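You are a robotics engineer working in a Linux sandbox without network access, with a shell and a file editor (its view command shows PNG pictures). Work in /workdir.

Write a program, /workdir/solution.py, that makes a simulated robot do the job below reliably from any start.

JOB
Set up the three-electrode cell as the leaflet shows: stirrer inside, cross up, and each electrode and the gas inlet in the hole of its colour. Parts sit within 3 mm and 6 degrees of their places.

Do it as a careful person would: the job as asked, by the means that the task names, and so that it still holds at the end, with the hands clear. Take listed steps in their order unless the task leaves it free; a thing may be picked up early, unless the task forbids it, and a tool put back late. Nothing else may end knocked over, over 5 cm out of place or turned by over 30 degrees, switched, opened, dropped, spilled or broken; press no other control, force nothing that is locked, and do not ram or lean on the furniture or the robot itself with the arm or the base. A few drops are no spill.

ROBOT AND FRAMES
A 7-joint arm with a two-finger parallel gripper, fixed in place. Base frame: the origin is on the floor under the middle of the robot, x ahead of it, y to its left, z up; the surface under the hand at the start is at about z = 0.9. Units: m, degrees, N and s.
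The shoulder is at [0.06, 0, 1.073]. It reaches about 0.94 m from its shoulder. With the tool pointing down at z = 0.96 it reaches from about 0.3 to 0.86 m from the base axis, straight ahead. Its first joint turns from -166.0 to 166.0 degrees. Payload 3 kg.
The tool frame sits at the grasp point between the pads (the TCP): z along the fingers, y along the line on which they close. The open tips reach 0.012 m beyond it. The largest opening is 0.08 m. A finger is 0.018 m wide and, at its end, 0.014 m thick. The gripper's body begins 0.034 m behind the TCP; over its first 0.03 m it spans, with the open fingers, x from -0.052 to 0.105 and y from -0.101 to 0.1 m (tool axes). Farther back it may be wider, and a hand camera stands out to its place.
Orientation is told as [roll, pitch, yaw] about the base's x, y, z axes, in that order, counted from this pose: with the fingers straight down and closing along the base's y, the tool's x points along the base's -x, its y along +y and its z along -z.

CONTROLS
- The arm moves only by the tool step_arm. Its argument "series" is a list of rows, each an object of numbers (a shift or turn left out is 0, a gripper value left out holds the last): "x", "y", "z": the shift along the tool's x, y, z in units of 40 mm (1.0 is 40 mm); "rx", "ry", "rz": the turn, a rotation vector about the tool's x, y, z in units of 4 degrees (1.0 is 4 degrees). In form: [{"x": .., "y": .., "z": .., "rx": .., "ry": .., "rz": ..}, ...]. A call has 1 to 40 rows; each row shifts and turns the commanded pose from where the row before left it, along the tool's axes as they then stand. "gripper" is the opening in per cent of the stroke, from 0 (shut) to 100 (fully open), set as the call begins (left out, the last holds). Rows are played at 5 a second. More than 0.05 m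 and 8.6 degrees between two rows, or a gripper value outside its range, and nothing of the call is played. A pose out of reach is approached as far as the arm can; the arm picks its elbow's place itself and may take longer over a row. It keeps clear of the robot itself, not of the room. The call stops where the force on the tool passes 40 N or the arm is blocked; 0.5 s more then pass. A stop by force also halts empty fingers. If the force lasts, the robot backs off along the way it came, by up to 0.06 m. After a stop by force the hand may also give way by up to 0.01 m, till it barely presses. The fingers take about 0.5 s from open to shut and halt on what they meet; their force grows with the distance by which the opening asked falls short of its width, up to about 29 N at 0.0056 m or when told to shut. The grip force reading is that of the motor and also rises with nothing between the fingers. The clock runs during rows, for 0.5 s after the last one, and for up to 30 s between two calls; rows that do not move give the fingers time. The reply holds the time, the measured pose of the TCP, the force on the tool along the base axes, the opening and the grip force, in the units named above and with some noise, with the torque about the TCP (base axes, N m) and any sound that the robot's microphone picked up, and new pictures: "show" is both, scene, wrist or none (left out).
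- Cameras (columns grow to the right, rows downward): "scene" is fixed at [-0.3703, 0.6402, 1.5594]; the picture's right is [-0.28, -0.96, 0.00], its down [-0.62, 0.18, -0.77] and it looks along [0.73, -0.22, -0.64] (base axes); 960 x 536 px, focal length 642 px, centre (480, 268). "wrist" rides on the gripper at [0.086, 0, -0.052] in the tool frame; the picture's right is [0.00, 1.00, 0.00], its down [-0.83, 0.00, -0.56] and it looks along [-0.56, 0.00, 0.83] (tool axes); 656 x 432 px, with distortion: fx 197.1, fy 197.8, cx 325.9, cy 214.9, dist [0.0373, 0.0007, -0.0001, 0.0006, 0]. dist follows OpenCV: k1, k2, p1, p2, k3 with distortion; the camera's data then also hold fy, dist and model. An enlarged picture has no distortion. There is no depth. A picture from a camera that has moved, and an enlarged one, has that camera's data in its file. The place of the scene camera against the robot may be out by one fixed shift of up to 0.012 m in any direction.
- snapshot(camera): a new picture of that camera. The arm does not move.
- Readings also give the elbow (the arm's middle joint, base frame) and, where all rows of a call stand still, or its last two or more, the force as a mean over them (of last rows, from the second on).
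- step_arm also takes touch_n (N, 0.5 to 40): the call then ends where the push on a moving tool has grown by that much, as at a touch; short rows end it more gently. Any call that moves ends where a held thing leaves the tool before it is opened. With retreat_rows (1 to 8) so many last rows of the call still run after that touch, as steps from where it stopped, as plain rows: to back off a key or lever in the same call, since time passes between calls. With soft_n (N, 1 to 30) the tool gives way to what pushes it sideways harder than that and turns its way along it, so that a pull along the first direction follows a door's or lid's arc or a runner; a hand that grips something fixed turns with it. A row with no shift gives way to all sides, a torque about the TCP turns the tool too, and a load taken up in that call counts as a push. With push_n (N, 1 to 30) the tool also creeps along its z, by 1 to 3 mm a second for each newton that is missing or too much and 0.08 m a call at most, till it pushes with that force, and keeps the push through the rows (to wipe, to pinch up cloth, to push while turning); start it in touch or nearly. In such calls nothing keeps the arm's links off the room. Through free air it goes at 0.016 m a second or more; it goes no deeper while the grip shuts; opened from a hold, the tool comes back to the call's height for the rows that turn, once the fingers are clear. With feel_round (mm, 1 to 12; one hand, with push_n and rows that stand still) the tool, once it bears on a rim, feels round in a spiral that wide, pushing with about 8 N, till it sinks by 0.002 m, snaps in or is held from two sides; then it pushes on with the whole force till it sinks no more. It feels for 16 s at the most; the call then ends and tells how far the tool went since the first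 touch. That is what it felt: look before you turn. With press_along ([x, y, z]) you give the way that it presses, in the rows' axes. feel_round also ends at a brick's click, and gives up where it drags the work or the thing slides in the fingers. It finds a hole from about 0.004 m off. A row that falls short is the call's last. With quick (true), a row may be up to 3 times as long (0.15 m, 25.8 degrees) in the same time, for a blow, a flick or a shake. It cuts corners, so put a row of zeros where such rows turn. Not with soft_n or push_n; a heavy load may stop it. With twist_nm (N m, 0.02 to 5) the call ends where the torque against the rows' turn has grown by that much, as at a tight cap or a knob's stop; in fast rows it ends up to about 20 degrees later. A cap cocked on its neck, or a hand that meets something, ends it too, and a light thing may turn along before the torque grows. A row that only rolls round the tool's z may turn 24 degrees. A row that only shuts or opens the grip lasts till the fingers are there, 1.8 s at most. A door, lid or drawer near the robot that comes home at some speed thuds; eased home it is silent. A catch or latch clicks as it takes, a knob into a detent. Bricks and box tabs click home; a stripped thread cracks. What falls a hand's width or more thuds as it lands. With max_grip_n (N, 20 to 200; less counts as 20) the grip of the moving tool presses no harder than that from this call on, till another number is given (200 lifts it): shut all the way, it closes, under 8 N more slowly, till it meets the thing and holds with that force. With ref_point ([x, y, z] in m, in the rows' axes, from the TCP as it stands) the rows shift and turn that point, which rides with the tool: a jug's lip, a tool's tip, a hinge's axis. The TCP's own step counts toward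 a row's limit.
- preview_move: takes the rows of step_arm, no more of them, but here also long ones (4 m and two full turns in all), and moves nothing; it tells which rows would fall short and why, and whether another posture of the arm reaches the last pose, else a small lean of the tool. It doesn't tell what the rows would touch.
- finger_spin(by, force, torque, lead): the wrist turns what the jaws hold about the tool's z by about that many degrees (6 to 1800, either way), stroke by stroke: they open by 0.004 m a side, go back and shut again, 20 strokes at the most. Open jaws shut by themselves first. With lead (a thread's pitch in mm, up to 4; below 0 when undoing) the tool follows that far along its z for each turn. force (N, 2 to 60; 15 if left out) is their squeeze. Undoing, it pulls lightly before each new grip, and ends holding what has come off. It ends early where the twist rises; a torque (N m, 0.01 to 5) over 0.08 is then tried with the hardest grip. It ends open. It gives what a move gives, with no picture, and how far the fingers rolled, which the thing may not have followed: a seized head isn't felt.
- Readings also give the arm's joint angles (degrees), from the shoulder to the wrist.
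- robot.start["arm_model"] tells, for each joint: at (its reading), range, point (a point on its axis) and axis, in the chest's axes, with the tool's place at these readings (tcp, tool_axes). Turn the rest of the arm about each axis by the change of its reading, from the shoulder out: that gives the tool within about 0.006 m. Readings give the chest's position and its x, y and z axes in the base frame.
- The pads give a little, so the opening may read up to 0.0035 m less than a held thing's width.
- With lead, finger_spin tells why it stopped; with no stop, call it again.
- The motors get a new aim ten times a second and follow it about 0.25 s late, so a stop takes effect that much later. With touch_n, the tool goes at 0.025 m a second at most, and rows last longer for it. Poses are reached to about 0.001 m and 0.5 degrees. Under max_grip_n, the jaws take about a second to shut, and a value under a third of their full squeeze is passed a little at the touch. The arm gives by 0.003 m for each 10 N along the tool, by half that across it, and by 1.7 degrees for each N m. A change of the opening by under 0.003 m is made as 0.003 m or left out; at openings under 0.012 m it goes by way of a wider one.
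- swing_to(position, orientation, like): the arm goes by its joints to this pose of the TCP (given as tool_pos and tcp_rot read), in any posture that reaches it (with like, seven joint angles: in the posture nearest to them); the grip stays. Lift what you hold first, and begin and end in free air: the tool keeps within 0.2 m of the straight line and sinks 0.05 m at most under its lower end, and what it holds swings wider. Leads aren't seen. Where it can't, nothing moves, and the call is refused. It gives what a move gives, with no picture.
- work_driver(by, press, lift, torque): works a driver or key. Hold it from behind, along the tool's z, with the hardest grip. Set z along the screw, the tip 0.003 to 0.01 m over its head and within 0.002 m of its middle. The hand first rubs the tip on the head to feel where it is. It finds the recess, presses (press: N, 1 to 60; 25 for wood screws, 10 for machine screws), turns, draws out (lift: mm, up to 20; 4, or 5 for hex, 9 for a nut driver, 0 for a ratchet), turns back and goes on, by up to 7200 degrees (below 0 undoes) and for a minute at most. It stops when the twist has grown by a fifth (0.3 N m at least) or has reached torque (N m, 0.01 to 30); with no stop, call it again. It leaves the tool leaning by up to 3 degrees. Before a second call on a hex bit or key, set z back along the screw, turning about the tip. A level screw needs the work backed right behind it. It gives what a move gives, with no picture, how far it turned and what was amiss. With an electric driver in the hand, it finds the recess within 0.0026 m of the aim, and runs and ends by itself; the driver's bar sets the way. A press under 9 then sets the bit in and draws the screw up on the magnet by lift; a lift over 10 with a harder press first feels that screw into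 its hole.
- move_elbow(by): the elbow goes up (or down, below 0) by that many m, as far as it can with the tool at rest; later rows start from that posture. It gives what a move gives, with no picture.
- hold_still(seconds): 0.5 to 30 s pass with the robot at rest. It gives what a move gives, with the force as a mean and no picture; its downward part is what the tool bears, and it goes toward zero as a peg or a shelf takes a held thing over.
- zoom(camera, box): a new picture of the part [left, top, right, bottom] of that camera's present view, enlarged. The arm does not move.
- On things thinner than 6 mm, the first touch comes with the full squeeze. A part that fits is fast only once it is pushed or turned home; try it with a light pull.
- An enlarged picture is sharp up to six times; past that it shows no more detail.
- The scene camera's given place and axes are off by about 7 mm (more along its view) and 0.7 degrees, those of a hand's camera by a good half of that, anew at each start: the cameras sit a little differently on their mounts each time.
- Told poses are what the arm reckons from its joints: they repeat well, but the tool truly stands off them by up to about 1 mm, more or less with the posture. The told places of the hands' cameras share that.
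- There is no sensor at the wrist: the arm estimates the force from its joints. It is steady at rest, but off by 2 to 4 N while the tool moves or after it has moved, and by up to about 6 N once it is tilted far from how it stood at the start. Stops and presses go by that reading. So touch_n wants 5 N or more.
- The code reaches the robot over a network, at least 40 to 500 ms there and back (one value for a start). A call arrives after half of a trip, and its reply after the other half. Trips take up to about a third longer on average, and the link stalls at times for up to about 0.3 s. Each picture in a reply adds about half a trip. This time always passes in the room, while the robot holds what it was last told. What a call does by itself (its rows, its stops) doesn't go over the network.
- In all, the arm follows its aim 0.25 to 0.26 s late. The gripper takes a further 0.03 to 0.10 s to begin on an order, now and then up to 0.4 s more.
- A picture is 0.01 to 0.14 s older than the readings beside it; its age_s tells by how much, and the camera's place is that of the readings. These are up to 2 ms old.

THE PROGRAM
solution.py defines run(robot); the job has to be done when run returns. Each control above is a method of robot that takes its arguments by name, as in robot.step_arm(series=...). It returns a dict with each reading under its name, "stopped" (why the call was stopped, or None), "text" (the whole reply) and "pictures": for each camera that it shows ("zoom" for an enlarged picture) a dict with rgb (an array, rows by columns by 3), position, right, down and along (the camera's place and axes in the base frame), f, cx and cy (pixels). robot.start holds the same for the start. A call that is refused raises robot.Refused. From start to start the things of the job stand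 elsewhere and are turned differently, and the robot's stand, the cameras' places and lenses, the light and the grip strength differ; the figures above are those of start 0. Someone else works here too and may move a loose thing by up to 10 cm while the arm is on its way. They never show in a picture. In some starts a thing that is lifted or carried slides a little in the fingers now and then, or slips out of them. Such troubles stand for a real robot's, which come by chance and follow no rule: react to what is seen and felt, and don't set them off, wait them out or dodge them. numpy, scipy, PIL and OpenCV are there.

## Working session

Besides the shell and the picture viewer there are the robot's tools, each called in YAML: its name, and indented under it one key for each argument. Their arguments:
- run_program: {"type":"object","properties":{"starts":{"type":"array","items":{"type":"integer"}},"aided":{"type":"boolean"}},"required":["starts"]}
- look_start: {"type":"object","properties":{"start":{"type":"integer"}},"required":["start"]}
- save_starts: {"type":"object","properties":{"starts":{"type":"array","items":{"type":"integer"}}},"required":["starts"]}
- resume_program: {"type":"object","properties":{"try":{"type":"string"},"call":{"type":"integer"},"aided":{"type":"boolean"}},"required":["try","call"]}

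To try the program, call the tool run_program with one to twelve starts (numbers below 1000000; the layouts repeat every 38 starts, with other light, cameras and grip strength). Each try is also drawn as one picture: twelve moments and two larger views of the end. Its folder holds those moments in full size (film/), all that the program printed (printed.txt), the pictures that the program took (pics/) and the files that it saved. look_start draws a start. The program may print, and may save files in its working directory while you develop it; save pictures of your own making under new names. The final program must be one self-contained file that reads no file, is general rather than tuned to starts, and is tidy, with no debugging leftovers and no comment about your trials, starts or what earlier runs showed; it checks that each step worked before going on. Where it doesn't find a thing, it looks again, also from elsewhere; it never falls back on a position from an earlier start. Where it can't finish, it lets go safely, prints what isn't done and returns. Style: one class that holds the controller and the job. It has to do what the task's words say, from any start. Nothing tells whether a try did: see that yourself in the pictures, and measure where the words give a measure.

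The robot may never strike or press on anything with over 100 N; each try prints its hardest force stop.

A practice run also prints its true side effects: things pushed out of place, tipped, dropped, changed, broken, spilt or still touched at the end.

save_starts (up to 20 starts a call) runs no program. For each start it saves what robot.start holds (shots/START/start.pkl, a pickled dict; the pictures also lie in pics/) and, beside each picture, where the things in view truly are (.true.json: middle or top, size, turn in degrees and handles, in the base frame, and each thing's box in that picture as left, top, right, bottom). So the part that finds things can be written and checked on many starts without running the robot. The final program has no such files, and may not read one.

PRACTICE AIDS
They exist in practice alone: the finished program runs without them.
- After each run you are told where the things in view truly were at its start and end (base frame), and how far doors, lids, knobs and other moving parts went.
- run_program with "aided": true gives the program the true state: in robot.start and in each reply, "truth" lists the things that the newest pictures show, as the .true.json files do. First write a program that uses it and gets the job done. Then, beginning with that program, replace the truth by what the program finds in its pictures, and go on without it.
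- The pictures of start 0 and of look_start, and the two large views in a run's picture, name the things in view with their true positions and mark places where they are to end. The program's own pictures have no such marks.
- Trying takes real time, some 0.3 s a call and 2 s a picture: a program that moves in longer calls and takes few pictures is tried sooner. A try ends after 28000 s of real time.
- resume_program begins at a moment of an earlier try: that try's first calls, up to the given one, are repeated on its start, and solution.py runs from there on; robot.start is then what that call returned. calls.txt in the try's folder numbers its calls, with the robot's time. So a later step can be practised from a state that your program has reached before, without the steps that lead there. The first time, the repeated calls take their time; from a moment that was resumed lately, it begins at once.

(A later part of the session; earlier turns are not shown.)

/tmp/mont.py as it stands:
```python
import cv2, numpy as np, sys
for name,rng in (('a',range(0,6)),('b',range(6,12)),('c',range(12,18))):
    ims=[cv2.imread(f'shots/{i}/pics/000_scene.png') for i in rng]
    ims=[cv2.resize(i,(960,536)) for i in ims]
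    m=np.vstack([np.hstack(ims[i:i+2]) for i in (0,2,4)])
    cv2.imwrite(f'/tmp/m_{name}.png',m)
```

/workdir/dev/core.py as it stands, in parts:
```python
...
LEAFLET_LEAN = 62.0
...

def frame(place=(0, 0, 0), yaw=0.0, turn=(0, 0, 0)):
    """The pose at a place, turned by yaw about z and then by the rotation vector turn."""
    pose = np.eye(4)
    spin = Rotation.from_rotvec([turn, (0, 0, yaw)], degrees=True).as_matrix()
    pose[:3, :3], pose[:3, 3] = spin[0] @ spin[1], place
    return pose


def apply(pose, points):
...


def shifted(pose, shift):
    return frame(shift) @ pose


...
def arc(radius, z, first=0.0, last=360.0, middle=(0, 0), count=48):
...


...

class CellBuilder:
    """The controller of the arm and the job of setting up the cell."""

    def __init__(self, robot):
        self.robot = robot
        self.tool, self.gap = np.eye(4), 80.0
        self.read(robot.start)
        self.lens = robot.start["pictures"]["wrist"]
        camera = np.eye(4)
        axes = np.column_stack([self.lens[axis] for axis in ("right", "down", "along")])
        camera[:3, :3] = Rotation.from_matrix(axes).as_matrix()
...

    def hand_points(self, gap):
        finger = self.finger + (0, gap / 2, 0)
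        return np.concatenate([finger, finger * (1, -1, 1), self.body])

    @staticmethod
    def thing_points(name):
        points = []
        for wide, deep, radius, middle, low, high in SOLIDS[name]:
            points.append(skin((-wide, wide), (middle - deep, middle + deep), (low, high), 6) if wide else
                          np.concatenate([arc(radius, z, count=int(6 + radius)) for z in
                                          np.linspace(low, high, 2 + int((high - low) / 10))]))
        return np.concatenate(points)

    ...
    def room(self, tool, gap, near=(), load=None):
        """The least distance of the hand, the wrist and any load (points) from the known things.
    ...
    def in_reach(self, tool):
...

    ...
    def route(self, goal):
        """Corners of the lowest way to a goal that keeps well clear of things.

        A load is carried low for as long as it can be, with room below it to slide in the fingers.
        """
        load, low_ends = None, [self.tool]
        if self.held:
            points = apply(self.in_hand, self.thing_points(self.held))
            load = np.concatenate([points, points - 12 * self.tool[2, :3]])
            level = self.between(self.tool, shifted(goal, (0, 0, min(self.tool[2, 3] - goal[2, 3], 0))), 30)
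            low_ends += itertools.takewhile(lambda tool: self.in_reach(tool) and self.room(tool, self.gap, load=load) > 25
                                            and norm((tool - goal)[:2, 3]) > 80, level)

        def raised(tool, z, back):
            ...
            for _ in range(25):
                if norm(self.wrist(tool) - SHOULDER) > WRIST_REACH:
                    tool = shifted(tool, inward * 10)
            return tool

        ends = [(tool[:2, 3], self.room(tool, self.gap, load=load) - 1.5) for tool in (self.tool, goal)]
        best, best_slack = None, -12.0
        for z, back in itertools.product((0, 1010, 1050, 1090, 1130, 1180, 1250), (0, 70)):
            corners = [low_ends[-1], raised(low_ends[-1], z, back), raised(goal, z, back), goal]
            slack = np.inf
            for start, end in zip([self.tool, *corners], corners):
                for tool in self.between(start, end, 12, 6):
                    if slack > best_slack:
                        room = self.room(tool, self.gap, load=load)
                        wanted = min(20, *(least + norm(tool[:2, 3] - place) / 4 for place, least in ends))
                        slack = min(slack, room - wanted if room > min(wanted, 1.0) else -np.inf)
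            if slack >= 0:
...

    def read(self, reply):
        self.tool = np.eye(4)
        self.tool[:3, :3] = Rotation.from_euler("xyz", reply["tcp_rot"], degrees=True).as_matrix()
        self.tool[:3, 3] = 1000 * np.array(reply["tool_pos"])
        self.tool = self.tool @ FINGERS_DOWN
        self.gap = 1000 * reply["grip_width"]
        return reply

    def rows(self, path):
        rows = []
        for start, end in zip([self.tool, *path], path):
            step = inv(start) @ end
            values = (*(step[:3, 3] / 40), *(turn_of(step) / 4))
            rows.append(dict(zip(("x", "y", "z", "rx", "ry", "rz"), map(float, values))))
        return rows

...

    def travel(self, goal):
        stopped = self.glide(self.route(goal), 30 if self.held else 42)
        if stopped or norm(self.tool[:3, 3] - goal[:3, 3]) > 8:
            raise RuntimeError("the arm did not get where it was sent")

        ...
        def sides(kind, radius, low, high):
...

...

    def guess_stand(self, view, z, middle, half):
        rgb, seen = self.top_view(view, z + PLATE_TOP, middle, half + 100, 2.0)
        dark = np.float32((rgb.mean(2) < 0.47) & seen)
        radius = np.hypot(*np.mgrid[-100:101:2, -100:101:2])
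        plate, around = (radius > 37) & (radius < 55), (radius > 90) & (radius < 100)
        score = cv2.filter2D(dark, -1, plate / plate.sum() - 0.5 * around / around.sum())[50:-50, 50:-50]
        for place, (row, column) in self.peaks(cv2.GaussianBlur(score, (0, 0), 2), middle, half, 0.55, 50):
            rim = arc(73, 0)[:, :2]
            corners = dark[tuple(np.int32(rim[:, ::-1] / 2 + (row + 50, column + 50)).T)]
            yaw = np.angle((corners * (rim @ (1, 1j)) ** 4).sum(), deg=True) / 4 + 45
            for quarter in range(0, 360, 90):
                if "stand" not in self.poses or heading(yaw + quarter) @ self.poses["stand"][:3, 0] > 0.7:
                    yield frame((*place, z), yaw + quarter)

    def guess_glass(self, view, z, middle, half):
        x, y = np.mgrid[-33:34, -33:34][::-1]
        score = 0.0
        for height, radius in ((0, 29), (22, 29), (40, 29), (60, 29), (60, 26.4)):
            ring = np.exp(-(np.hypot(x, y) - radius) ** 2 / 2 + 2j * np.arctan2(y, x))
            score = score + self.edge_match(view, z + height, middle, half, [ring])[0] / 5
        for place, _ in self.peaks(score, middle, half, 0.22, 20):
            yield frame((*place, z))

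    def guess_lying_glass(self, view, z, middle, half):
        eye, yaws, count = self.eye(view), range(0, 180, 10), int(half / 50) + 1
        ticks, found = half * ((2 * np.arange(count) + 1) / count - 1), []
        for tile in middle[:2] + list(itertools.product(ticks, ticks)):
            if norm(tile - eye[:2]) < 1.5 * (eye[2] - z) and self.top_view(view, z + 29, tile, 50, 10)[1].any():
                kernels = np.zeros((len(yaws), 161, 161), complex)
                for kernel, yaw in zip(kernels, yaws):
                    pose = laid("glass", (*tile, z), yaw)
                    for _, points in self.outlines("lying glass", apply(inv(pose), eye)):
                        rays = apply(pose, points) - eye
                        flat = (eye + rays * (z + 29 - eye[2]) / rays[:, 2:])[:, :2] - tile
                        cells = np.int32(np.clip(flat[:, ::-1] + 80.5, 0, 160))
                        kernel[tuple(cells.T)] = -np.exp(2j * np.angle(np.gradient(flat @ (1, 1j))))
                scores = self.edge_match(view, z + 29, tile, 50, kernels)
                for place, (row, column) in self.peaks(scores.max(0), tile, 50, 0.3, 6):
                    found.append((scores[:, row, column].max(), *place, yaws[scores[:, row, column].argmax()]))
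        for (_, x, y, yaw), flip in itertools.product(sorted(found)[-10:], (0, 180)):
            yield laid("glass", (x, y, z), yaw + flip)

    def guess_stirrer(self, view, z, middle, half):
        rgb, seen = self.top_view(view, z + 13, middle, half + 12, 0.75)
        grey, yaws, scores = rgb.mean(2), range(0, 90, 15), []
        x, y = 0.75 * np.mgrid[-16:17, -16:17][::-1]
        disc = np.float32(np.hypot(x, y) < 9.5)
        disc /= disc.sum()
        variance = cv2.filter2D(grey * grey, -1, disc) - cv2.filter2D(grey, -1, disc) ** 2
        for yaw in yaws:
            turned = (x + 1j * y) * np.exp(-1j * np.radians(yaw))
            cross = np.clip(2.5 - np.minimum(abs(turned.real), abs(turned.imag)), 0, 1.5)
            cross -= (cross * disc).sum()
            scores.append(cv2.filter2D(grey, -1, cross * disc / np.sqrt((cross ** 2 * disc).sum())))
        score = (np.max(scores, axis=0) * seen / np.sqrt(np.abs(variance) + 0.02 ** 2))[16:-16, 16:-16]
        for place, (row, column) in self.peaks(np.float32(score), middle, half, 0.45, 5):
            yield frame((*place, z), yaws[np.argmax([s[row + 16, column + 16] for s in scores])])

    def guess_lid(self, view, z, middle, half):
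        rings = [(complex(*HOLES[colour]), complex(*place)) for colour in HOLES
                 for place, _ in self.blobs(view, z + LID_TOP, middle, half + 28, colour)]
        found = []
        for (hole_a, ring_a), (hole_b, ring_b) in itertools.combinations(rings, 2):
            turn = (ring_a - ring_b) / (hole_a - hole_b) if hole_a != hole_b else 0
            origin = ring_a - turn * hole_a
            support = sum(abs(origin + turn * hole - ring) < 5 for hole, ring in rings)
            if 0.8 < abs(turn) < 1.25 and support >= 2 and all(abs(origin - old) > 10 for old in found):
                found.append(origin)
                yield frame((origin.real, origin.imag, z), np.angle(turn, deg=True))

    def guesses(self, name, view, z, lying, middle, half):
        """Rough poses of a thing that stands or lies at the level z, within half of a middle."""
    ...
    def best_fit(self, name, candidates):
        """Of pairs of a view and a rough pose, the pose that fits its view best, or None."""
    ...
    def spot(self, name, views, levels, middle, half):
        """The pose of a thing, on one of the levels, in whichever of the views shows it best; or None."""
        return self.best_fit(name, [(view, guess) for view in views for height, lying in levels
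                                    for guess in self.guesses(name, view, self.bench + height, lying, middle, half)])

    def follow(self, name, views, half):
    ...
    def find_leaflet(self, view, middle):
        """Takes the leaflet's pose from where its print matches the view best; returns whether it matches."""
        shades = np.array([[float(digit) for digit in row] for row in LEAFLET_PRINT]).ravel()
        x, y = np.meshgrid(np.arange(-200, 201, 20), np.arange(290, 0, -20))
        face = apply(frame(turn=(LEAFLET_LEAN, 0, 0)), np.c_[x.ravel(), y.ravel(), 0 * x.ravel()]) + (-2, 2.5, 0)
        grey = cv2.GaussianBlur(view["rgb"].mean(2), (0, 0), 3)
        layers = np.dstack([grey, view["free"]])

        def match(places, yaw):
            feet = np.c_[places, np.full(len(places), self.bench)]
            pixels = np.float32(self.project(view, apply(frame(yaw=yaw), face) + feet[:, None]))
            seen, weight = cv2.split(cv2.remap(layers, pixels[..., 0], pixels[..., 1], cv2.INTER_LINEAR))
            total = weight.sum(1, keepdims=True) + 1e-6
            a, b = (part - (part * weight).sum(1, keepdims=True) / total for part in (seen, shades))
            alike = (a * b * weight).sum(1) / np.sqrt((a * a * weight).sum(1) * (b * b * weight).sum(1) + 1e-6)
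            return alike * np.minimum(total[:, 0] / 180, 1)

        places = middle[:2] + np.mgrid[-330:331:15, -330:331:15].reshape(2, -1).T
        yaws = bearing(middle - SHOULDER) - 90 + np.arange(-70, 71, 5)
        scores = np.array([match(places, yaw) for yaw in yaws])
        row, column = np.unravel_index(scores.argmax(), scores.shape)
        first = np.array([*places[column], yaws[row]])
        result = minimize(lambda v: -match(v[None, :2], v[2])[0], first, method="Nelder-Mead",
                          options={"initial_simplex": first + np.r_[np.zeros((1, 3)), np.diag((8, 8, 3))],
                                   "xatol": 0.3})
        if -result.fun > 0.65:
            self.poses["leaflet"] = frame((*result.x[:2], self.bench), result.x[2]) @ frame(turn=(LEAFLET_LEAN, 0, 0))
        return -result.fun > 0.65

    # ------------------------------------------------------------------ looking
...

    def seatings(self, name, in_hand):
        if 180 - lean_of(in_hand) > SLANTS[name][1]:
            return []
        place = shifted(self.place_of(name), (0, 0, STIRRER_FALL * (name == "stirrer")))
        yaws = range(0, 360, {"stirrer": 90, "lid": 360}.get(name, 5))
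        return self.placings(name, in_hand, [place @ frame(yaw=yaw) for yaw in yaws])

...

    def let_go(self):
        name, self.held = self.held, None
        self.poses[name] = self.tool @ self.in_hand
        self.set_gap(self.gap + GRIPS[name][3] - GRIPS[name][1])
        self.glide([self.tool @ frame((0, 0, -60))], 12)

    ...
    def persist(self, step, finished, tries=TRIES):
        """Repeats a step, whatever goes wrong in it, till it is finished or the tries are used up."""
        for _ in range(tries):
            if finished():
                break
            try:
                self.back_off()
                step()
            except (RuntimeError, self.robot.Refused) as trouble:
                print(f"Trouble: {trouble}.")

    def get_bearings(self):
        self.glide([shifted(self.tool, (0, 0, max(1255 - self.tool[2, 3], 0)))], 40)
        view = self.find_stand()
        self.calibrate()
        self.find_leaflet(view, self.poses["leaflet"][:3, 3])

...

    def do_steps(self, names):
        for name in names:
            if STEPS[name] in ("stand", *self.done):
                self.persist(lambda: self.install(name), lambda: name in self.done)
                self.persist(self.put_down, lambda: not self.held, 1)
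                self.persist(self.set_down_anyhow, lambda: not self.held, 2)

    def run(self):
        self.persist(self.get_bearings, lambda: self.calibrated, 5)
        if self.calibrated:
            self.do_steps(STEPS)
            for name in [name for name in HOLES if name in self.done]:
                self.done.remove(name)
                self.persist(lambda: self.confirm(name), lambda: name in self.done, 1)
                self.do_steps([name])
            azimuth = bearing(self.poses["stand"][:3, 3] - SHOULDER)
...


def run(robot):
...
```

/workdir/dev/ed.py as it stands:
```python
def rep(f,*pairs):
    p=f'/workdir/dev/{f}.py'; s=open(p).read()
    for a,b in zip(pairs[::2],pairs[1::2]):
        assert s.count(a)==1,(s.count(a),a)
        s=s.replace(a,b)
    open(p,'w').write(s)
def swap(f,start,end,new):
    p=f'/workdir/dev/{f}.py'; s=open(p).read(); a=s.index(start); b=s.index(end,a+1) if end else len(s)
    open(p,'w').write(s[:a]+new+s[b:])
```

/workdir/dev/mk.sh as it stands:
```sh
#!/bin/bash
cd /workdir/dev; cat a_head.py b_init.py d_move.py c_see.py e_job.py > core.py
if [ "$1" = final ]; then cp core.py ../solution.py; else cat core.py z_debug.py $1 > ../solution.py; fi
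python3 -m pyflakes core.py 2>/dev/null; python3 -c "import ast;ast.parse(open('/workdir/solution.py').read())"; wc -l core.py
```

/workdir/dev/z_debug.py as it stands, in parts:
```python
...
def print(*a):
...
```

```bash
cd /workdir; python3 - <<'E'
exec(open('dev/ed.py').read())
rep('c_see','sorted(found)[-10:]','sorted(found)[-40:]')
E
dev/mk.sh; awk 'length>116 {print FILENAME": "FNR": "length": "$0}' dev/{a_head,b_init,d_move,c_see,e_job}.py; python3 -m pyflakes dev/core.py; python3 - <<'E'
import ast
t=ast.parse(open('/workdir/dev/core.py').read())
print([n.name for n in ast.walk(t) if isinstance(n,ast.FunctionDef) and not ast.get_docstring(n)])
E
```

```text
1334 core.py
dev/d_move.py: 85: 122:             low_ends += itertools.takewhile(lambda tool: self.in_reach(tool) and self.room(tool, self.gap, load=load) > 25
dev/c_see.py: 90: 117:             return sides("either", 28.9, 4, 56) + [(kind, arc(radius, z, near + far - 70, near + far + 70, count=28))
dev/c_see.py: 107: 119:             found += [(colour, arc(5.5, z, start + first, start + first + 40, count=12)[::way]) for first in (-63, 23)]
dev/c_see.py: 337: 117:                                     for guess in self.guesses(name, view, self.bench + height, lying, middle, half)])
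dev/c_see.py: 374: 118:             self.poses["leaflet"] = frame((*result.x[:2], self.bench), result.x[2]) @ frame(turn=(LEAFLET_LEAN, 0, 0))
dev/e_job.py: 233: 122:         spots = apply(pose, [(0, 0, top + 14), (0, 0, low - 14), (0, radius + 16, high / 2), (0, -radius - 16, high / 2)])
dev/e_job.py: 244: 120:                 options.append((min(later[-1], 100) - max(outward - 780, 520 - outward, 0), spot, shifted(pose, shift)))
['apply', 'shifted', 'turn_of', 'bearing', 'heading', 'lean_of', 'middle_of', 'is_lying', 'half_height', 'shape_of', 'arc', 'line', 'run', '__init__', 'hand_points', 'thing_points', 'in_reach', 'read', 'rows', 'travel', 'set_gap', 'eye', 'project', 'guess_stand', 'guess_glass', 'guess_lying_glass', 'guess_stirrer', 'guess_lid', 'close_view', 'seatings', 'floor_under', 'miss', 'let_go', 'get_bearings', 'do_steps', 'run', 'raised', 'sides', 'through', 'moved', 'misses', 'match']
python3.13: No module named pyflakes
```

```bash
cd /workdir; python3 - <<'E'
exec(open('dev/ed.py').read())
rep('d_move','''            low_ends += itertools.takewhile(lambda tool: self.in_reach(tool) and self.room(tool, self.gap, load=load) > 25
                                            and norm((tool - goal)[:2, 3]) > 80, level)
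''','''            for tool in level:
                if (not self.in_reach(tool) or self.room(tool, self.gap, load=load) <= 25
                        or norm((tool - goal)[:2, 3]) <= 80):
                    break
                low_end = tool
''','load, low_ends = None, [self.tool]','load, low_end = None, self.tool',
'corners = [low_ends[-1], raised(low_ends[-1], z, back), raised(goal, z, back), goal]','corners = [low_end, raised(low_end, z, back), raised(goal, z, back), goal]',
'''    def hand_points(self, gap):
''','''    def hand_points(self, gap):
        """Points all over the fingers and the body of the hand, in the tool's frame."""
''','''    def thing_points(name):
''','''    def thing_points(name):
        """Points all over a thing, in its own frame."""
''','''    def read(self, reply):
''','''    def read(self, reply):
        """Takes the tool's pose and the opening from a reply."""
''','''    def rows(self, path):
''','''    def rows(self, path):
        """The rows that take the tool along a path of poses."""
''','''    def travel(self, goal):
''','''    def travel(self, goal):
        """Goes to a goal by a clear way."""
''')
rep('c_see','''            return sides("either", 28.9, 4, 56) + [(kind, arc(radius, z, near + far - 70, near + far + 70, count=28))
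                                                   for kind, radius, z, far in arcs]
''','''            return [*((kind, arc(radius, z, near + far - 70, near + far + 70, count=28))
                      for kind, radius, z, far in arcs), *sides("either", 28.9, 4, 56)]
''','''            found += [(colour, arc(5.5, z, start + first, start + first + 40, count=12)[::way]) for first in (-63, 23)]
''','''            found += [(colour, arc(5.5, z, first, first + 40, count=12)[::way])
                      for first in (start - 63, start + 23)]
''','''        return self.best_fit(name, [(view, guess) for view in views for height, lying in levels
                                    for guess in self.guesses(name, view, self.bench + height, lying, middle, half)])
''','''        candidates = [(view, guess) for view in views for height, lying in levels
                      for guess in self.guesses(name, view, self.bench + height, lying, middle, half)]
        return self.best_fit(name, candidates)
''','''        if -result.fun > 0.65:
            self.poses["leaflet"] = frame((*result.x[:2], self.bench), result.x[2]) @ frame(turn=(LEAFLET_LEAN, 0, 0))
        return -result.fun > 0.65
''','''        if -result.fun <= 0.65:
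            return False
        self.poses["leaflet"] = frame((*result.x[:2], self.bench), result.x[2]) @ frame(turn=(LEAFLET_LEAN, 0, 0))
        return True
''','''    def guess_stand(self, view, z, middle, half):
''','''    def guess_stand(self, view, z, middle, half):
        """The stand shows as a dark square."""
''','''    def guess_glass(self, view, z, middle, half):
''','''    def guess_glass(self, view, z, middle, half):
        """The glass shows as a stack of circles."""
''','''    def guess_lying_glass(self, view, z, middle, half):
''','''    def guess_lying_glass(self, view, z, middle, half):
        """A lying glass looks different from place to place, so its outlines are matched tile by tile."""
''','''    def guess_stirrer(self, view, z, middle, half):
''','''    def guess_stirrer(self, view, z, middle, half):
        """The stirrer shows as a light cross."""
''','''    def guess_lid(self, view, z, middle, half):
''','''    def guess_lid(self, view, z, middle, half):
        """The lid shows as coloured rings at the right distances from each other."""
''')
rep('e_job','''        spots = apply(pose, [(0, 0, top + 14), (0, 0, low - 14), (0, radius + 16, high / 2), (0, -radius - 16, high / 2)])
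''','''        spots = apply(pose, [(0, 0, top + 14), (0, 0, low - 14),
                             (0, radius + 16, high / 2), (0, -radius - 16, high / 2)])
''','''                options.append((min(later[-1], 100) - max(outward - 780, 520 - outward, 0), spot, shifted(pose, shift)))
''','''                merit = min(later[-1], 100) - max(outward - 780, 520 - outward, 0)
                options.append((merit, spot, shifted(pose, shift)))
''','''    def seatings(self, name, in_hand):
''','''    def seatings(self, name, in_hand):
        """The placings that bring a part to where it belongs; the stirrer is let go above its place."""
''','''    def let_go(self):
''','''    def let_go(self):
        """Opens the fingers and draws them back from the part."""
''','''    def get_bearings(self):
''','''    def get_bearings(self):
        """Finds the stand and the leaflet, and calibrates the camera."""
''','''    def do_steps(self, names):
''','''    def do_steps(self, names):
        """Installs each part whose base is in place, and ends each step with an empty hand."""
''','''    def run(self):
''','''    def run(self):
        """Does the whole job, looks at the electrodes once more and takes the hand clear."""
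''','except (RuntimeError, self.robot.Refused) as trouble:','except (RuntimeError, LookupError, ValueError, self.robot.Refused) as trouble:')
# constants together
a=open('dev/a_head.py').read(); b=open('dev/b_init.py').read()
i=b.index('\n\nclass CellBuilder'); consts,b=b[:i],b[i+2:]
j=a.index('\n\ndef frame(')
open('dev/a_head.py','w').write(a[:j]+'\n'+consts+a[j:]); open('dev/b_init.py','w').write(b)
E
dev/mk.sh; sed -n 44,90p dev/core.py; sed -n 150,162p dev/core.py; python3 - <<'E'
import ast,re
src=open('/workdir/dev/core.py').read(); t=ast.parse(src)
for n in ast.walk(t):
    if isinstance(n,ast.FunctionDef):
        if len(re.findall(r'\b'+n.name+r'\b',src))<2: print('unused fn',n.name)
        st={x.id for x in ast.walk(n) if isinstance(x,ast.Name) and isinstance(x.ctx,ast.Store)}|{a.arg for a in n.args.args}
        ld={x.id for x in ast.walk(n) if isinstance(x,ast.Name) and isinstance(x.ctx,ast.Load)}
        if st-ld-{'_'}: print(n.name,st-ld-{'_'})
for w in set(re.findall(r'\b[A-Z_]{4,}\b',src))|set(re.findall(r'self\.(\w+)',src)):
    if len(re.findall(r'\b'+w+r'\b',src))<2: print('once',w)
E
```

```text
1356 core.py
    "999899977998778998799", "985689966886666897699", "955538766675665786668",
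    "843368655775776665568", "998798987886666788788", "788887888889999877778",
    "998898988989769844546", "998899966988557833535", "997788866885443634535",
    "966568655573334734535", "865578655688757833335", "887788877778888777777",
)

# For each kind of outline, the mix of red, green and blue that is higher on its left side.
MIXES = {
    "light": (1 / 3, 1 / 3, 1 / 3), "dark": (-1 / 3, -1 / 3, -1 / 3),
    "either": (1 / 3, 1 / 3, 1 / 3), "line": (1 / 3, 1 / 3, 1 / 3),
    "red": (1, -0.5, -0.5), "green": (-0.7, 1, -0.3), "blue": (-0.7, -0.3, 1), "yellow": (0.6, 0.4, -1),
}
HUES = {"red": 0, "yellow": 46, "green": 135, "blue": 220}

# The share of a thing's outlines that has to lie on edges for it to count as seen.
LEAST_SHARE = {"stand": 0.5, "glass": 0.42, "stirrer": 0.6, "lid": 0.5, **dict.fromkeys(HOLES, 0.5)}

# Where a thing may be, as (height over the bench, lying): first as it is laid out, then after a fall.
LEVELS = {
    "stand": ((0, False),),
    "glass": ((0, False), (RING_FLOOR, False), (0, True), (PLATE_TOP, True)),
    "stirrer": ((0, False), (RING_FLOOR + GLASS_FLOOR, False), (PLATE_TOP, False)),
    "lid": ((0, False), (LID_SEAT, False), (PLATE_TOP, False)),
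    **dict.fromkeys(HOLES, ((HOLDER_TOP, False), (LID_SEAT + LID_TOP, False), (0, True), (PLATE_TOP, True),
                            (HOLDER_TOP, True))),
}

# For each part: height of the finger tips in its frame, its width between the pads, the opening
# before the grip, the opening that lets it go, and how far above its place it first meets anything.
GRIPS = {
    "glass": (38.0, 57.4, 80, 72, 15),
    "stirrer": (9.3, 15.4, 30, 19.4, 32),
    "lid": (8.5, 58.4, 80, 70, 25),
    **{colour: (4.0, 11.2, 30, 20, 46) for colour in HOLES},
}
# How far the fingers may slant from a part's axis when they take it, and when they put it in its place.
SLANTS = {"glass": (52, 54), "stirrer": (45, 8), "lid": (45, 33), **dict.fromkeys(HOLES, (52, 57))}
HOVERS = {"glass": 95.0, "stirrer": 65.0, "lid": 48.0}
STIRRER_FALL = 29.5
HOVER = 70.0
TOUCH_N = 7.0
TRIES = 9


def frame(place=(0, 0, 0), yaw=0.0, turn=(0, 0, 0)):
    """The pose at a place, turned by yaw about z and then by the rotation vector turn."""
    pose = np.eye(4)


def skin(x, y, z, pitch):
    """Points all over the surface of the box with these ranges."""
    ticks = [np.linspace(low, high, int(np.ceil((high - low) / pitch)) + 1) for low, high in (x, y, z)]
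    points = np.stack(np.meshgrid(*ticks), axis=-1).reshape(-1, 3)
    return points[((points == points.min(0)) | (points == points.max(0))).any(1)]


class CellBuilder:
    """The controller of the arm and the job of setting up the cell."""

    def __init__(self, robot):
unused fn __init__
unused fn guess_stand
unused fn guess_glass
unused fn guess_lying_glass
unused fn guess_stirrer
unused fn guess_lid
once WARP_INVERSE_MAP
```

```bash
cd /workdir; dev/mk.sh final; cp solution.py dev/old/final_a.py; grep -nE "truth|open\(|pickle|debug" solution.py
```

```text
1356 core.py
```

run_program:
  starts: [20,21,22,23,24,25,26,27,28,29,30,31]

```text
start 20: the program ran to its end; ended at 396 s after 245 calls; force stops 0; side effects: none; picture: runs/033_start20/film.png
truly, at the start (base frame, m): cell stand middle [0.25, 0.402, 0.957], turned 175.0 degrees; glass cell middle [0.183, 0.616, 0.93], turned 58.0 degrees; stirrer disc middle [0.003, 0.594, 0.907], turned 109.0 degrees; cell lid middle [0.129, 0.509, 0.909], turned 97.0 degrees; reference electrode middle [0.35, 0.509, 0.953], turned -45.0 degrees; working electrode middle [0.378, 0.481, 0.953], turned -45.0 degrees; gas inlet middle [0.406, 0.453, 0.954], turned -45.0 degrees; counter electrode middle [0.434, 0.425, 0.953], turned -45.0 degrees
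truly, at the end (base frame, m): cell stand middle [0.25, 0.402, 0.957], turned 175.0 degrees; glass cell middle [0.25, 0.409, 0.96], turned 53.0 degrees; stirrer disc middle [0.25, 0.409, 0.94], turned 175.0 degrees; cell lid middle [0.249, 0.394, 0.992], turned 175.0 degrees; reference electrode middle [0.261, 0.395, 0.995], turned -140.0 degrees; working electrode middle [0.263, 0.419, 0.995], turned -75.0 degrees; gas inlet middle [0.237, 0.398, 0.996], turned 50.0 degrees; counter electrode middle [0.239, 0.421, 0.995], turned -14.0 degrees; electrode holder middle [0.392, 0.467, 0.93], turned -45.0 degrees; electrode cell leaflet middle [0.471, 0.665, 1.033], turned -59.0 degrees
Trouble: the reference electrode does not sit in its place.
The cell is set up.

start 21: the program ran to its end; ended at 349 s after 236 calls; force stops 0; side effects: none; picture: runs/033_start21/film.png
truly, at the start (base frame, m): cell stand middle [0.416, 0.329, 0.957], turned 34.0 degrees; glass cell middle [0.136, 0.538, 0.93], turned 76.0 degrees; stirrer disc middle [0.319, 0.654, 0.907], turned 152.0 degrees; cell lid middle [0.344, 0.531, 0.909], turned 141.0 degrees; reference electrode middle [0.542, 0.416, 0.953], turned -40.0 degrees; working electrode middle [0.572, 0.39, 0.953], turned -40.0 degrees; gas inlet middle [0.603, 0.365, 0.954], turned -40.0 degrees; counter electrode middle [0.633, 0.339, 0.953], turned -40.0 degrees; electrode holder middle [0.587, 0.378, 0.93], turned -40.0 degrees
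truly, at the end (base frame, m): cell stand middle [0.416, 0.329, 0.957], turned 34.0 degrees; glass cell middle [0.42, 0.323, 0.96], turned -34.0 degrees; stirrer disc middle [0.42, 0.324, 0.94], turned -146.0 degrees; cell lid middle [0.412, 0.336, 0.992], turned 34.0 degrees; reference electrode middle [0.404, 0.327, 0.995], turned 4.0 degrees; working electrode middle [0.417, 0.307, 0.995], turned -11.0 degrees; gas inlet middle [0.424, 0.34, 0.996], turned 68.0 degrees; counter electrode middle [0.437, 0.32, 0.995], turned 49.0 degrees; electrode holder middle [0.587, 0.378, 0.93], turned -40.0 degrees; electrode cell leaflet middle [0.548, 0.66, 1.033], turned -44.0 degrees
The cell is set up.

start 22: the program ran to its end; ended at 486 s after 295 calls; force stops 0; side effects: none; picture: runs/033_start22/film.png
truly, at the start (base frame, m): cell stand middle [0.302, 0.502, 0.957], turned 25.0 degrees; glass cell middle [0.417, 0.302, 0.93], turned 30.0 degrees; stirrer disc middle [0.399, 0.428, 0.907], turned 168.0 degrees; cell lid middle [0.393, 0.806, 0.912], turned -64.0 degrees; reference electrode middle [0.469, 0.455, 0.953], turned -44.0 degrees; working electrode middle [0.498, 0.427, 0.953], turned -44.0 degrees; gas inlet middle [0.526, 0.4, 0.954], turned -44.0 degrees; counter electrode middle [0.555, 0.372, 0.953], turned -44.0 degrees
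truly, at the end (base frame, m): cell stand middle [0.302, 0.502, 0.957], turned 25.0 degrees; glass cell middle [0.305, 0.495, 0.96], turned 47.0 degrees; stirrer disc middle [0.305, 0.496, 0.94], turned 114.0 degrees; cell lid middle [0.299, 0.508, 0.992], turned 23.0 degrees; reference electrode middle [0.289, 0.501, 0.995], turned 64.0 degrees; working electrode middle [0.298, 0.479, 0.995], turned -25.0 degrees; gas inlet middle [0.311, 0.51, 0.996], turned -60.0 degrees; counter electrode middle [0.32, 0.488, 0.995], turned 23.0 degrees; electrode holder middle [0.512, 0.414, 0.93], turned -44.0 degrees; lid rest middle [0.356, 0.715, 0.903], turned -33.0 degrees; electrode cell leaflet middle [0.636, 0.534, 1.033], turned -46.0 degrees
Trouble: the glass is not where it was.
The cell is set up.

start 23: the program ran to its end; ended at 484 s after 240 calls; force stops 0; side effects: none; picture: runs/033_start23/film.png
truly, at the start (base frame, m): cell stand middle [0.423, 0.46, 0.957], turned 100.0 degrees; glass cell middle [0.366, 0.603, 0.93], turned -48.0 degrees; stirrer disc middle [0.157, 0.625, 0.907], turned -144.0 degrees; cell lid middle [0.24, 0.531, 0.909], turned -83.0 degrees; reference electrode middle [0.558, 0.381, 0.953], turned -80.0 degrees; working electrode middle [0.565, 0.341, 0.953], turned -80.0 degrees; gas inlet middle [0.572, 0.302, 0.954], turned -80.0 degrees; counter electrode middle [0.579, 0.263, 0.953], turned -80.0 degrees
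truly, at the end (base frame, m): cell stand middle [0.423, 0.46, 0.957], turned 100.0 degrees; glass cell middle [0.43, 0.462, 0.96], turned -73.0 degrees; stirrer disc middle [0.43, 0.462, 0.94], turned -170.0 degrees; cell lid middle [0.415, 0.459, 0.992], turned 101.0 degrees; reference electrode middle [0.42, 0.448, 0.995], turned -50.0 degrees; working electrode middle [0.443, 0.453, 0.995], turned 26.0 degrees; gas inlet middle [0.416, 0.472, 0.996], turned -78.0 degrees; counter electrode middle [0.439, 0.476, 0.995], turned -105.0 degrees; electrode cell leaflet middle [0.637, 0.605, 1.033], turned -44.0 degrees; electrode holder middle [0.568, 0.322, 0.93], turned -80.0 degrees
The cell is set up.

start 24: the program ran to its end; ended at 491 s after 302 calls; force stops 0; side effects: none; picture: runs/033_start24/film.png
truly, at the start (base frame, m): cell stand middle [0.267, 0.483, 0.957], turned -44.0 degrees; glass cell middle [0.086, 0.497, 0.93], turned 58.0 degrees; stirrer disc middle [0.207, 0.832, 0.913], turned -172.0 degrees; cell lid middle [0.195, 0.602, 0.909], turned -147.0 degrees; reference electrode middle [0.347, 0.381, 0.953], turned -49.0 degrees; working electrode middle [0.373, 0.35, 0.953], turned -49.0 degrees; gas inlet middle [0.399, 0.32, 0.954], turned -49.0 degrees; counter electrode middle [0.425, 0.29, 0.953], turned -49.0 degrees
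truly, at the end (base frame, m): cell stand middle [0.272, 0.481, 0.957], turned -47.0 degrees; glass cell middle [0.267, 0.476, 0.96], turned 148.0 degrees; stirrer disc middle [0.268, 0.477, 0.94], turned 135.0 degrees; cell lid middle [0.278, 0.486, 0.992], turned -46.0 degrees; reference electrode middle [0.268, 0.493, 0.995], turned 4.0 degrees; working electrode middle [0.251, 0.477, 0.995], turned 70.0 degrees; gas inlet middle [0.284, 0.476, 0.996], turned -63.0 degrees; counter electrode middle [0.268, 0.46, 0.995], turned -51.0 degrees; electrode cell leaflet middle [0.466, 0.678, 1.033], turned -45.0 degrees; electrode holder middle [0.386, 0.335, 0.93], turned -49.0 degrees
The cell is set up.

start 25: the program ran to its end; ended at 361 s after 238 calls; force stops 0; side effects: none; picture: runs/033_start25/film.png
truly, at the start (base frame, m): cell stand middle [0.541, 0.535, 0.957], turned 130.0 degrees; glass cell middle [0.384, 0.428, 0.93], turned -11.0 degrees; stirrer disc middle [0.352, 0.633, 0.907], turned 36.0 degrees; cell lid middle [0.307, 0.72, 0.915], turned -105.0 degrees; reference electrode middle [0.641, 0.389, 0.953], turned -52.0 degrees; working electrode middle [0.665, 0.358, 0.953], turned -52.0 degrees; gas inlet middle [0.69, 0.326, 0.954], turned -52.0 degrees; counter electrode middle [0.715, 0.295, 0.953], turned -52.0 degrees; electrode holder middle [0.678, 0.342, 0.93], turned -52.0 degrees
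truly, at the end (base frame, m): cell stand middle [0.541, 0.535, 0.957], turned 130.0 degrees; glass cell middle [0.546, 0.539, 0.96], turned -1.0 degrees; stirrer disc middle [0.547, 0.539, 0.94], turned 40.0 degrees; cell lid middle [0.535, 0.53, 0.992], turned 130.0 degrees; reference electrode middle [0.545, 0.522, 0.995], turned 99.0 degrees; working electrode middle [0.563, 0.537, 0.995], turned -96.0 degrees; gas inlet middle [0.529, 0.54, 0.996], turned 37.0 degrees; counter electrode middle [0.548, 0.556, 0.995], turned -47.0 degrees; electrode holder middle [0.677, 0.342, 0.93], turned -52.0 degrees
The cell is set up.

start 26: the program ran to its end; ended at 467 s after 284 calls; force stops 0; side effects: none; picture: runs/033_start26/film.png
truly, at the start (base frame, m): cell stand middle [0.251, 0.563, 0.957], turned 3.0 degrees; glass cell middle [0.028, 0.412, 0.93], turned 43.0 degrees; stirrer disc middle [0.011, 0.665, 0.913], turned 124.0 degrees; cell lid middle [0.301, 0.43, 0.909], turned -94.0 degrees; reference electrode middle [0.444, 0.527, 0.953], turned 27.0 degrees; working electrode middle [0.479, 0.545, 0.953], turned 27.0 degrees; gas inlet middle [0.515, 0.563, 0.954], turned 27.0 degrees; counter electrode middle [0.551, 0.581, 0.953], turned 27.0 degrees; electrode holder middle [0.497, 0.554, 0.93], turned 27.0 degrees
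truly, at the end (base frame, m): cell stand middle [0.251, 0.563, 0.957], turned 3.0 degrees; glass cell middle [0.251, 0.556, 0.96], turned 179.0 degrees; stirrer disc middle [0.011, 0.665, 0.913], turned 124.0 degrees; cell lid middle [0.25, 0.57, 0.992], turned 1.0 degrees; reference electrode middle [0.238, 0.567, 0.995], turned -27.0 degrees; working electrode middle [0.238, 0.544, 0.995], turned 13.0 degrees; gas inlet middle [0.262, 0.568, 0.996], turned 53.0 degrees; counter electrode middle [0.262, 0.544, 0.995], turned 63.0 degrees; electrode cell leaflet middle [0.325, 0.779, 1.033], turned 8.0 degrees; electrode holder middle [0.497, 0.554, 0.93], turned 27.0 degrees; lid rest middle [0.023, 0.602, 0.903], turned 9.0 degrees
Trouble: the stirrer is not where it was.
Trouble: the stirrer is not where it was.
Trouble: no place to look from.
Trouble: no place to look from.
Trouble: no place to look from.
Trouble: no place to look from.
Trouble: no place to look from.
Trouble: no place to look from.
Trouble: no place to look from.
Trouble: the lid slipped out of the fingers.
Not in place: stirrer.

start 27: the program ran to its end; ended at 366 s after 248 calls; force stops 0; side effects: none; picture: runs/033_start27/film.png
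truly, at the start (base frame, m): cell stand middle [0.281, 0.632, 0.957], turned 49.0 degrees; glass cell middle [0.351, 0.421, 0.93], turned 64.0 degrees; stirrer disc middle [0.319, 0.501, 0.907], turned -172.0 degrees; cell lid middle [0.081, 0.735, 0.915], turned 7.0 degrees; reference electrode middle [0.505, 0.462, 0.953], turned -60.0 degrees; working electrode middle [0.525, 0.428, 0.953], turned -60.0 degrees; gas inlet middle [0.545, 0.393, 0.954], turned -60.0 degrees; counter electrode middle [0.565, 0.358, 0.953], turned -60.0 degrees
truly, at the end (base frame, m): cell stand middle [0.281, 0.632, 0.957], turned 49.0 degrees; glass cell middle [0.286, 0.627, 0.96], turned -12.0 degrees; stirrer disc middle [0.286, 0.628, 0.94], turned 138.0 degrees; cell lid middle [0.275, 0.636, 0.992], turned 49.0 degrees; reference electrode middle [0.269, 0.625, 0.995], turned -91.0 degrees; working electrode middle [0.287, 0.609, 0.995], turned -16.0 degrees; gas inlet middle [0.285, 0.644, 0.996], turned -33.0 degrees; counter electrode middle [0.304, 0.628, 0.995], turned 34.0 degrees; electrode cell leaflet middle [0.549, 0.69, 1.033], turned -40.0 degrees; lid rest middle [0.119, 0.75, 0.903], turned -65.0 degrees
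The cell is set up.

start 28: the program ran to its end; ended at 354 s after 240 calls; force stops 0; side effects: none; picture: runs/033_start28/film.png
truly, at the start (base frame, m): cell stand middle [0.406, 0.444, 0.957], turned -115.0 degrees; glass cell middle [0.134, 0.544, 0.93], turned 96.0 degrees; stirrer disc middle [0.269, 0.53, 0.907], turned -155.0 degrees; cell lid middle [0.315, 0.604, 0.909], turned -117.0 degrees; reference electrode middle [0.539, 0.378, 0.953], turned -41.0 degrees; working electrode middle [0.569, 0.351, 0.953], turned -41.0 degrees; gas inlet middle [0.599, 0.325, 0.954], turned -41.0 degrees; counter electrode middle [0.63, 0.299, 0.953], turned -41.0 degrees; electrode holder middle [0.584, 0.338, 0.93], turned -41.0 degrees; electrode cell leaflet middle [0.561, 0.615, 1.033], turned -40.0 degrees
truly, at the end (base frame, m): cell stand middle [0.406, 0.444, 0.957], turned -115.0 degrees; glass cell middle [0.4, 0.446, 0.96], turned 132.0 degrees; stirrer disc middle [0.4, 0.447, 0.94], turned -114.0 degrees; cell lid middle [0.413, 0.44, 0.992], turned -114.0 degrees; reference electrode middle [0.416, 0.452, 0.995], turned -90.0 degrees; working electrode middle [0.394, 0.461, 0.995], turned 31.0 degrees; gas inlet middle [0.406, 0.43, 0.996], turned 5.0 degrees; counter electrode middle [0.384, 0.44, 0.995], turned -100.0 degrees; electrode cell leaflet middle [0.561, 0.615, 1.033], turned -40.0 degrees; electrode holder middle [0.584, 0.338, 0.93], turned -41.0 degrees
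The cell is set up.

start 29: the program ran to its end; ended at 361 s after 240 calls; force stops 0; side effects: none; picture: runs/033_start29/film.png
truly, at the start (base frame, m): cell stand middle [0.422, 0.525, 0.957], turned 79.0 degrees; glass cell middle [0.265, 0.674, 0.93], turned -81.0 degrees; stirrer disc middle [0.156, 0.569, 0.907], turned -158.0 degrees; cell lid middle [0.161, 0.757, 0.915], turned 171.0 degrees; reference electrode middle [0.534, 0.374, 0.953], turned -8.0 degrees; working electrode middle [0.574, 0.369, 0.953], turned -8.0 degrees; gas inlet middle [0.613, 0.364, 0.954], turned -8.0 degrees; counter electrode middle [0.653, 0.358, 0.953], turned -8.0 degrees; lid rest middle [0.23, 0.782, 0.903], turned -45.0 degrees
truly, at the end (base frame, m): cell stand middle [0.422, 0.525, 0.957], turned 79.0 degrees; glass cell middle [0.429, 0.524, 0.96], turned -138.0 degrees; stirrer disc middle [0.43, 0.524, 0.94], turned 169.0 degrees; cell lid middle [0.415, 0.526, 0.992], turned 79.0 degrees; reference electrode middle [0.415, 0.514, 0.995], turned 53.0 degrees; working electrode middle [0.44, 0.509, 0.995], turned 67.0 degrees; gas inlet middle [0.42, 0.538, 0.996], turned 21.0 degrees; counter electrode middle [0.443, 0.533, 0.995], turned -54.0 degrees; electrode holder middle [0.593, 0.366, 0.93], turned -8.0 degrees; electrode cell leaflet middle [0.523, 0.758, 1.033], turned -46.0 degrees
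The cell is set up.

start 30: the program ran to its end; ended at 130 s after 57 calls; force stops 0; side effects: none; picture: runs/033_start30/film.png
truly, at the start (base frame, m): cell stand middle [0.561, 0.515, 0.957], turned -59.0 degrees; glass cell middle [0.405, 0.644, 0.93], turned 44.0 degrees; stirrer disc middle [0.409, 0.745, 0.91], turned -45.0 degrees; cell lid middle [0.317, 0.583, 0.909], turned 44.0 degrees; reference electrode middle [0.664, 0.428, 0.953], turned -37.0 degrees; working electrode middle [0.696, 0.404, 0.953], turned -37.0 degrees; gas inlet middle [0.728, 0.38, 0.954], turned -37.0 degrees; counter electrode middle [0.76, 0.356, 0.953], turned -37.0 degrees
truly, at the end (base frame, m): cell stand middle [0.547, 0.595, 0.957], turned -83.0 degrees; glass cell middle [0.405, 0.644, 0.93], turned 44.0 degrees; stirrer disc middle [0.409, 0.745, 0.91], turned -45.0 degrees; cell lid middle [0.317, 0.583, 0.909], turned 44.0 degrees; reference electrode middle [0.664, 0.428, 0.953], turned -37.0 degrees; working electrode middle [0.696, 0.404, 0.953], turned -37.0 degrees; gas inlet middle [0.728, 0.38, 0.954], turned -37.0 degrees; counter electrode middle [0.76, 0.356, 0.953], turned -37.0 degrees; electrode cell leaflet middle [0.755, 0.643, 1.033], turned -50.0 degrees; electrode holder middle [0.712, 0.392, 0.93], turned -37.0 degrees; lid rest middle [0.364, 0.772, 0.903], turned -58.0 degrees; wash bottle middle [0.798, 0.87, 1.005], turned 165.0 degrees
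Trouble: the views of the stand do not agree.
Trouble: there is no room to look at the stand.
Trouble: there is no room to look at the stand.
Trouble: there is no room to look at the stand.
Trouble: there is no room to look at the stand.
Not in place: glass, stirrer, lid, gas inlet, reference electrode, counter electrode, working electrode.

start 31: the program ran to its end; ended at 396 s after 257 calls; force stops 0; side effects: none; picture: runs/033_start31/film.png
truly, at the start (base frame, m): cell stand middle [0.36, 0.533, 0.957], turned 17.0 degrees; glass cell middle [0.318, 0.687, 0.93], turned -123.0 degrees; stirrer disc middle [0.233, 0.701, 0.907], turned 129.0 degrees; cell lid middle [0.112, 0.743, 0.915], turned -158.0 degrees; reference electrode middle [0.464, 0.392, 0.953], turned -13.0 degrees; working electrode middle [0.503, 0.384, 0.953], turned -13.0 degrees; gas inlet middle [0.542, 0.375, 0.954], turned -13.0 degrees; counter electrode middle [0.581, 0.366, 0.953], turned -13.0 degrees; electrode holder middle [0.523, 0.379, 0.93], turned -13.0 degrees
truly, at the end (base frame, m): cell stand middle [0.436, 0.523, 0.957], turned 23.0 degrees; glass cell middle [0.439, 0.516, 0.96], turned 126.0 degrees; stirrer disc middle [0.44, 0.516, 0.94], turned 114.0 degrees; cell lid middle [0.434, 0.53, 0.992], turned 24.0 degrees; reference electrode middle [0.424, 0.522, 0.995], turned 46.0 degrees; working electrode middle [0.434, 0.5, 0.995], turned 8.0 degrees; gas inlet middle [0.446, 0.532, 0.996], turned 56.0 degrees; counter electrode middle [0.456, 0.51, 0.995], turned 57.0 degrees; electrode holder middle [0.523, 0.379, 0.93], turned -13.0 degrees; electrode cell leaflet middle [0.536, 0.749, 1.033], turned -45.0 degrees
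Trouble: the views of the stand do not agree.
The cell is set up.
```

View /workdir/runs/033_start30/film.png

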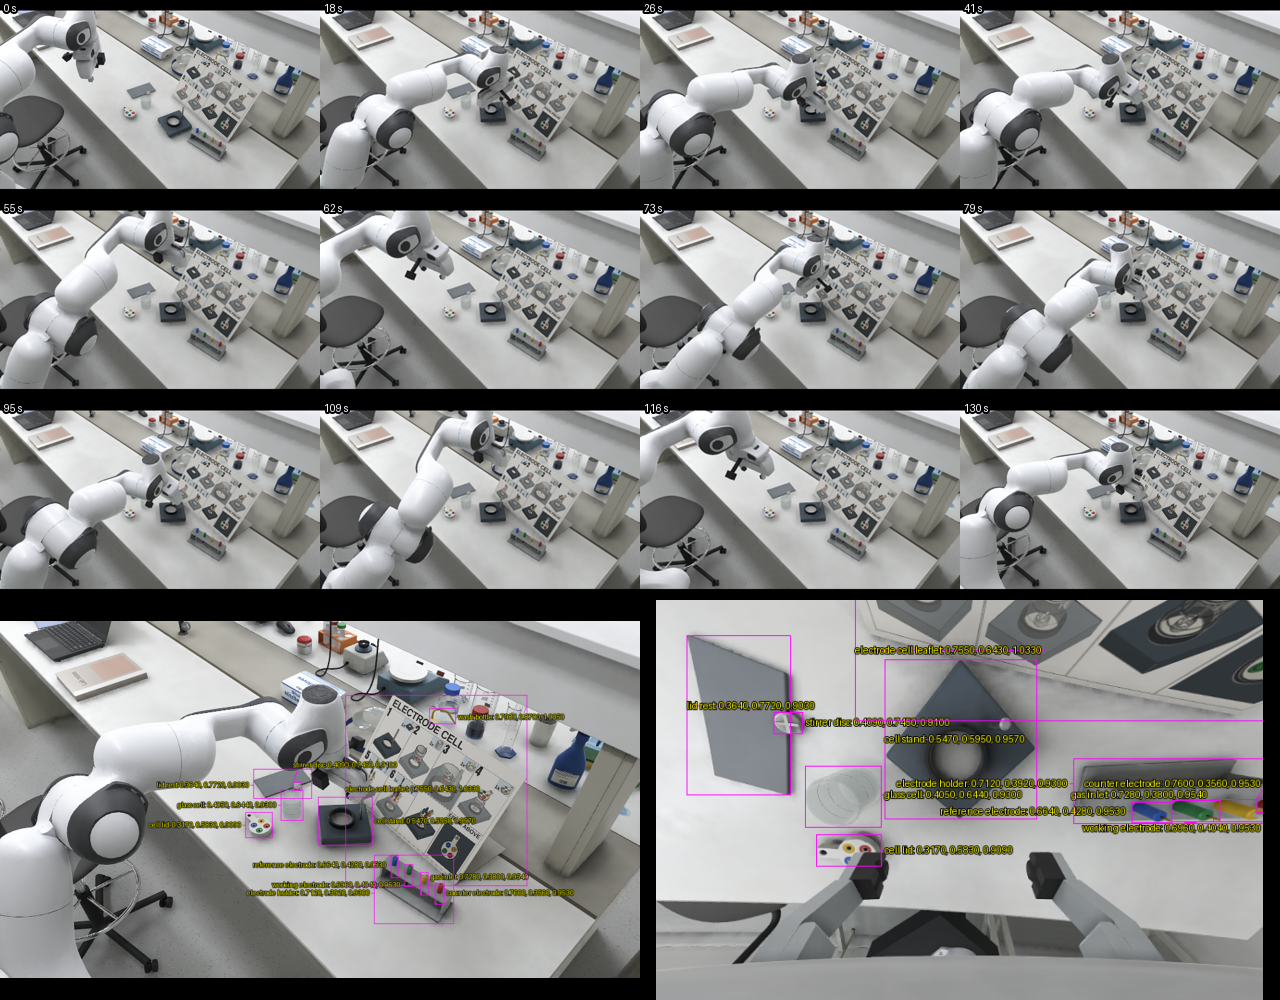

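```bash
cd /workdir; ls runs/033_start26/pics | head -60 | tr '\n' ' '; sed -n 1,8p runs/033_start26/calls.txt | cut -c1-200; cat dev/mont.py
```

```text
000_scene.json 000_scene.png 000_wrist.json 000_wrist.png 003_zoom.json 003_zoom.png 007_zoom.json 007_zoom.png 009_zoom.json 009_zoom.png 012_zoom.json 012_zoom.png 014_zoom.json 014_zoom.png 017_zoom.json 017_zoom.png 019_zoom.json 019_zoom.png 025_zoom.json 025_zoom.png 026_zoom.json 026_zoom.png 027_zoom.json 027_zoom.png 028_zoom.json 028_zoom.png 032_zoom.json 032_zoom.png 034_zoom.json 034_zoom.png 043_zoom.json 043_zoom.png 047_zoom.json 047_zoom.png 048_zoom.json 048_zoom.png 060_zoom.json 060_zoom.png 062_zoom.json 062_zoom.png 063_zoom.json 063_zoom.png 064_zoom.json 064_zoom.png 065_zoom.json 065_zoom.png 069_zoom.json 069_zoom.png 074_zoom.json 074_zoom.png 075_zoom.json 075_zoom.png 076_zoom.json 076_zoom.png 077_zoom.json 077_zoom.png 081_zoom.json 081_zoom.png 086_zoom.json 086_zoom.png 1 1.4 s step_arm
2 5.0 s step_arm
3 5.0 s zoom
4 11.0 s step_arm
5 11.1 s zoom
6 14.1 s step_arm
7 14.2 s zoom
8 16.0 s step_arm
import cv2, numpy as np, sys
def mont(files,out,cols=3,w=656,h=437):
    ims=[]
    for f in files:
        im=cv2.imread(f) if isinstance(f,str) else f
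        s=min(w/im.shape[1],h/im.shape[0]); im=cv2.resize(im,None,fx=s,fy=s,interpolation=cv2.INTER_AREA if s<1 else cv2.INTER_CUBIC)
        c=np.zeros((h,w,3),np.uint8); c[:im.shape[0],:im.shape[1]]=im[:h,:w]
        if isinstance(f,str): cv2.putText(c,f.split('/')[-1][:-4],(4,14),0,0.5,(0,255,255),1)
        ims.append(c)
    while len(ims)%cols: ims.append(np.zeros((h,w,3),np.uint8))
    cv2.imwrite(out,np.vstack([np.hstack(ims[i:i+cols]) for i in range(0,len(ims),cols)]))
if __name__=='__main__':
    import glob
    d=sys.argv[1]; cols=int(sys.argv[2]); w=int(sys.argv[3])
    fs=[glob.glob(f'{d}/pics/{int(n):03d}_*.png')[0] for n in sys.argv[4:]]
    mont(fs,'/tmp/m.png',cols,w,w*2//3)
```

```bash
cd /workdir; python3 dev/mont.py runs/033_start26 3 530 63 65 69 81 86 89 2>/dev/null || python3 dev/mont.py runs/033_start26 3 530 63 64 65 69 81 86; ls runs/033_start26/pics/*.png | sed 's/.*\///; s/_zoom.png//' | tr '\n' ' '
```

```text
000_scene.png 000_wrist.png 003 007 009 012 014 017 019 025 026 027 028 032 034 043 047 048 060 062 063 064 065 069 074 075 076 077 081 086 087 088 089 092 093 094 095 098 099 100 101 104 105 106 107 109 110 112 113 116 117 118 119 122 123 124 125 128 129 130 131 134 136 144 151 152 153 154 157 160 167 171 172 182 186 187 188 189 192 194 202 205 206 216 218 219 220 221 225 227 234 238 239 248 250 251 252 253 257 259 266 270 271 280 282 283 284 285 289 291 298 301 302 312 314 316 318 320 
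```

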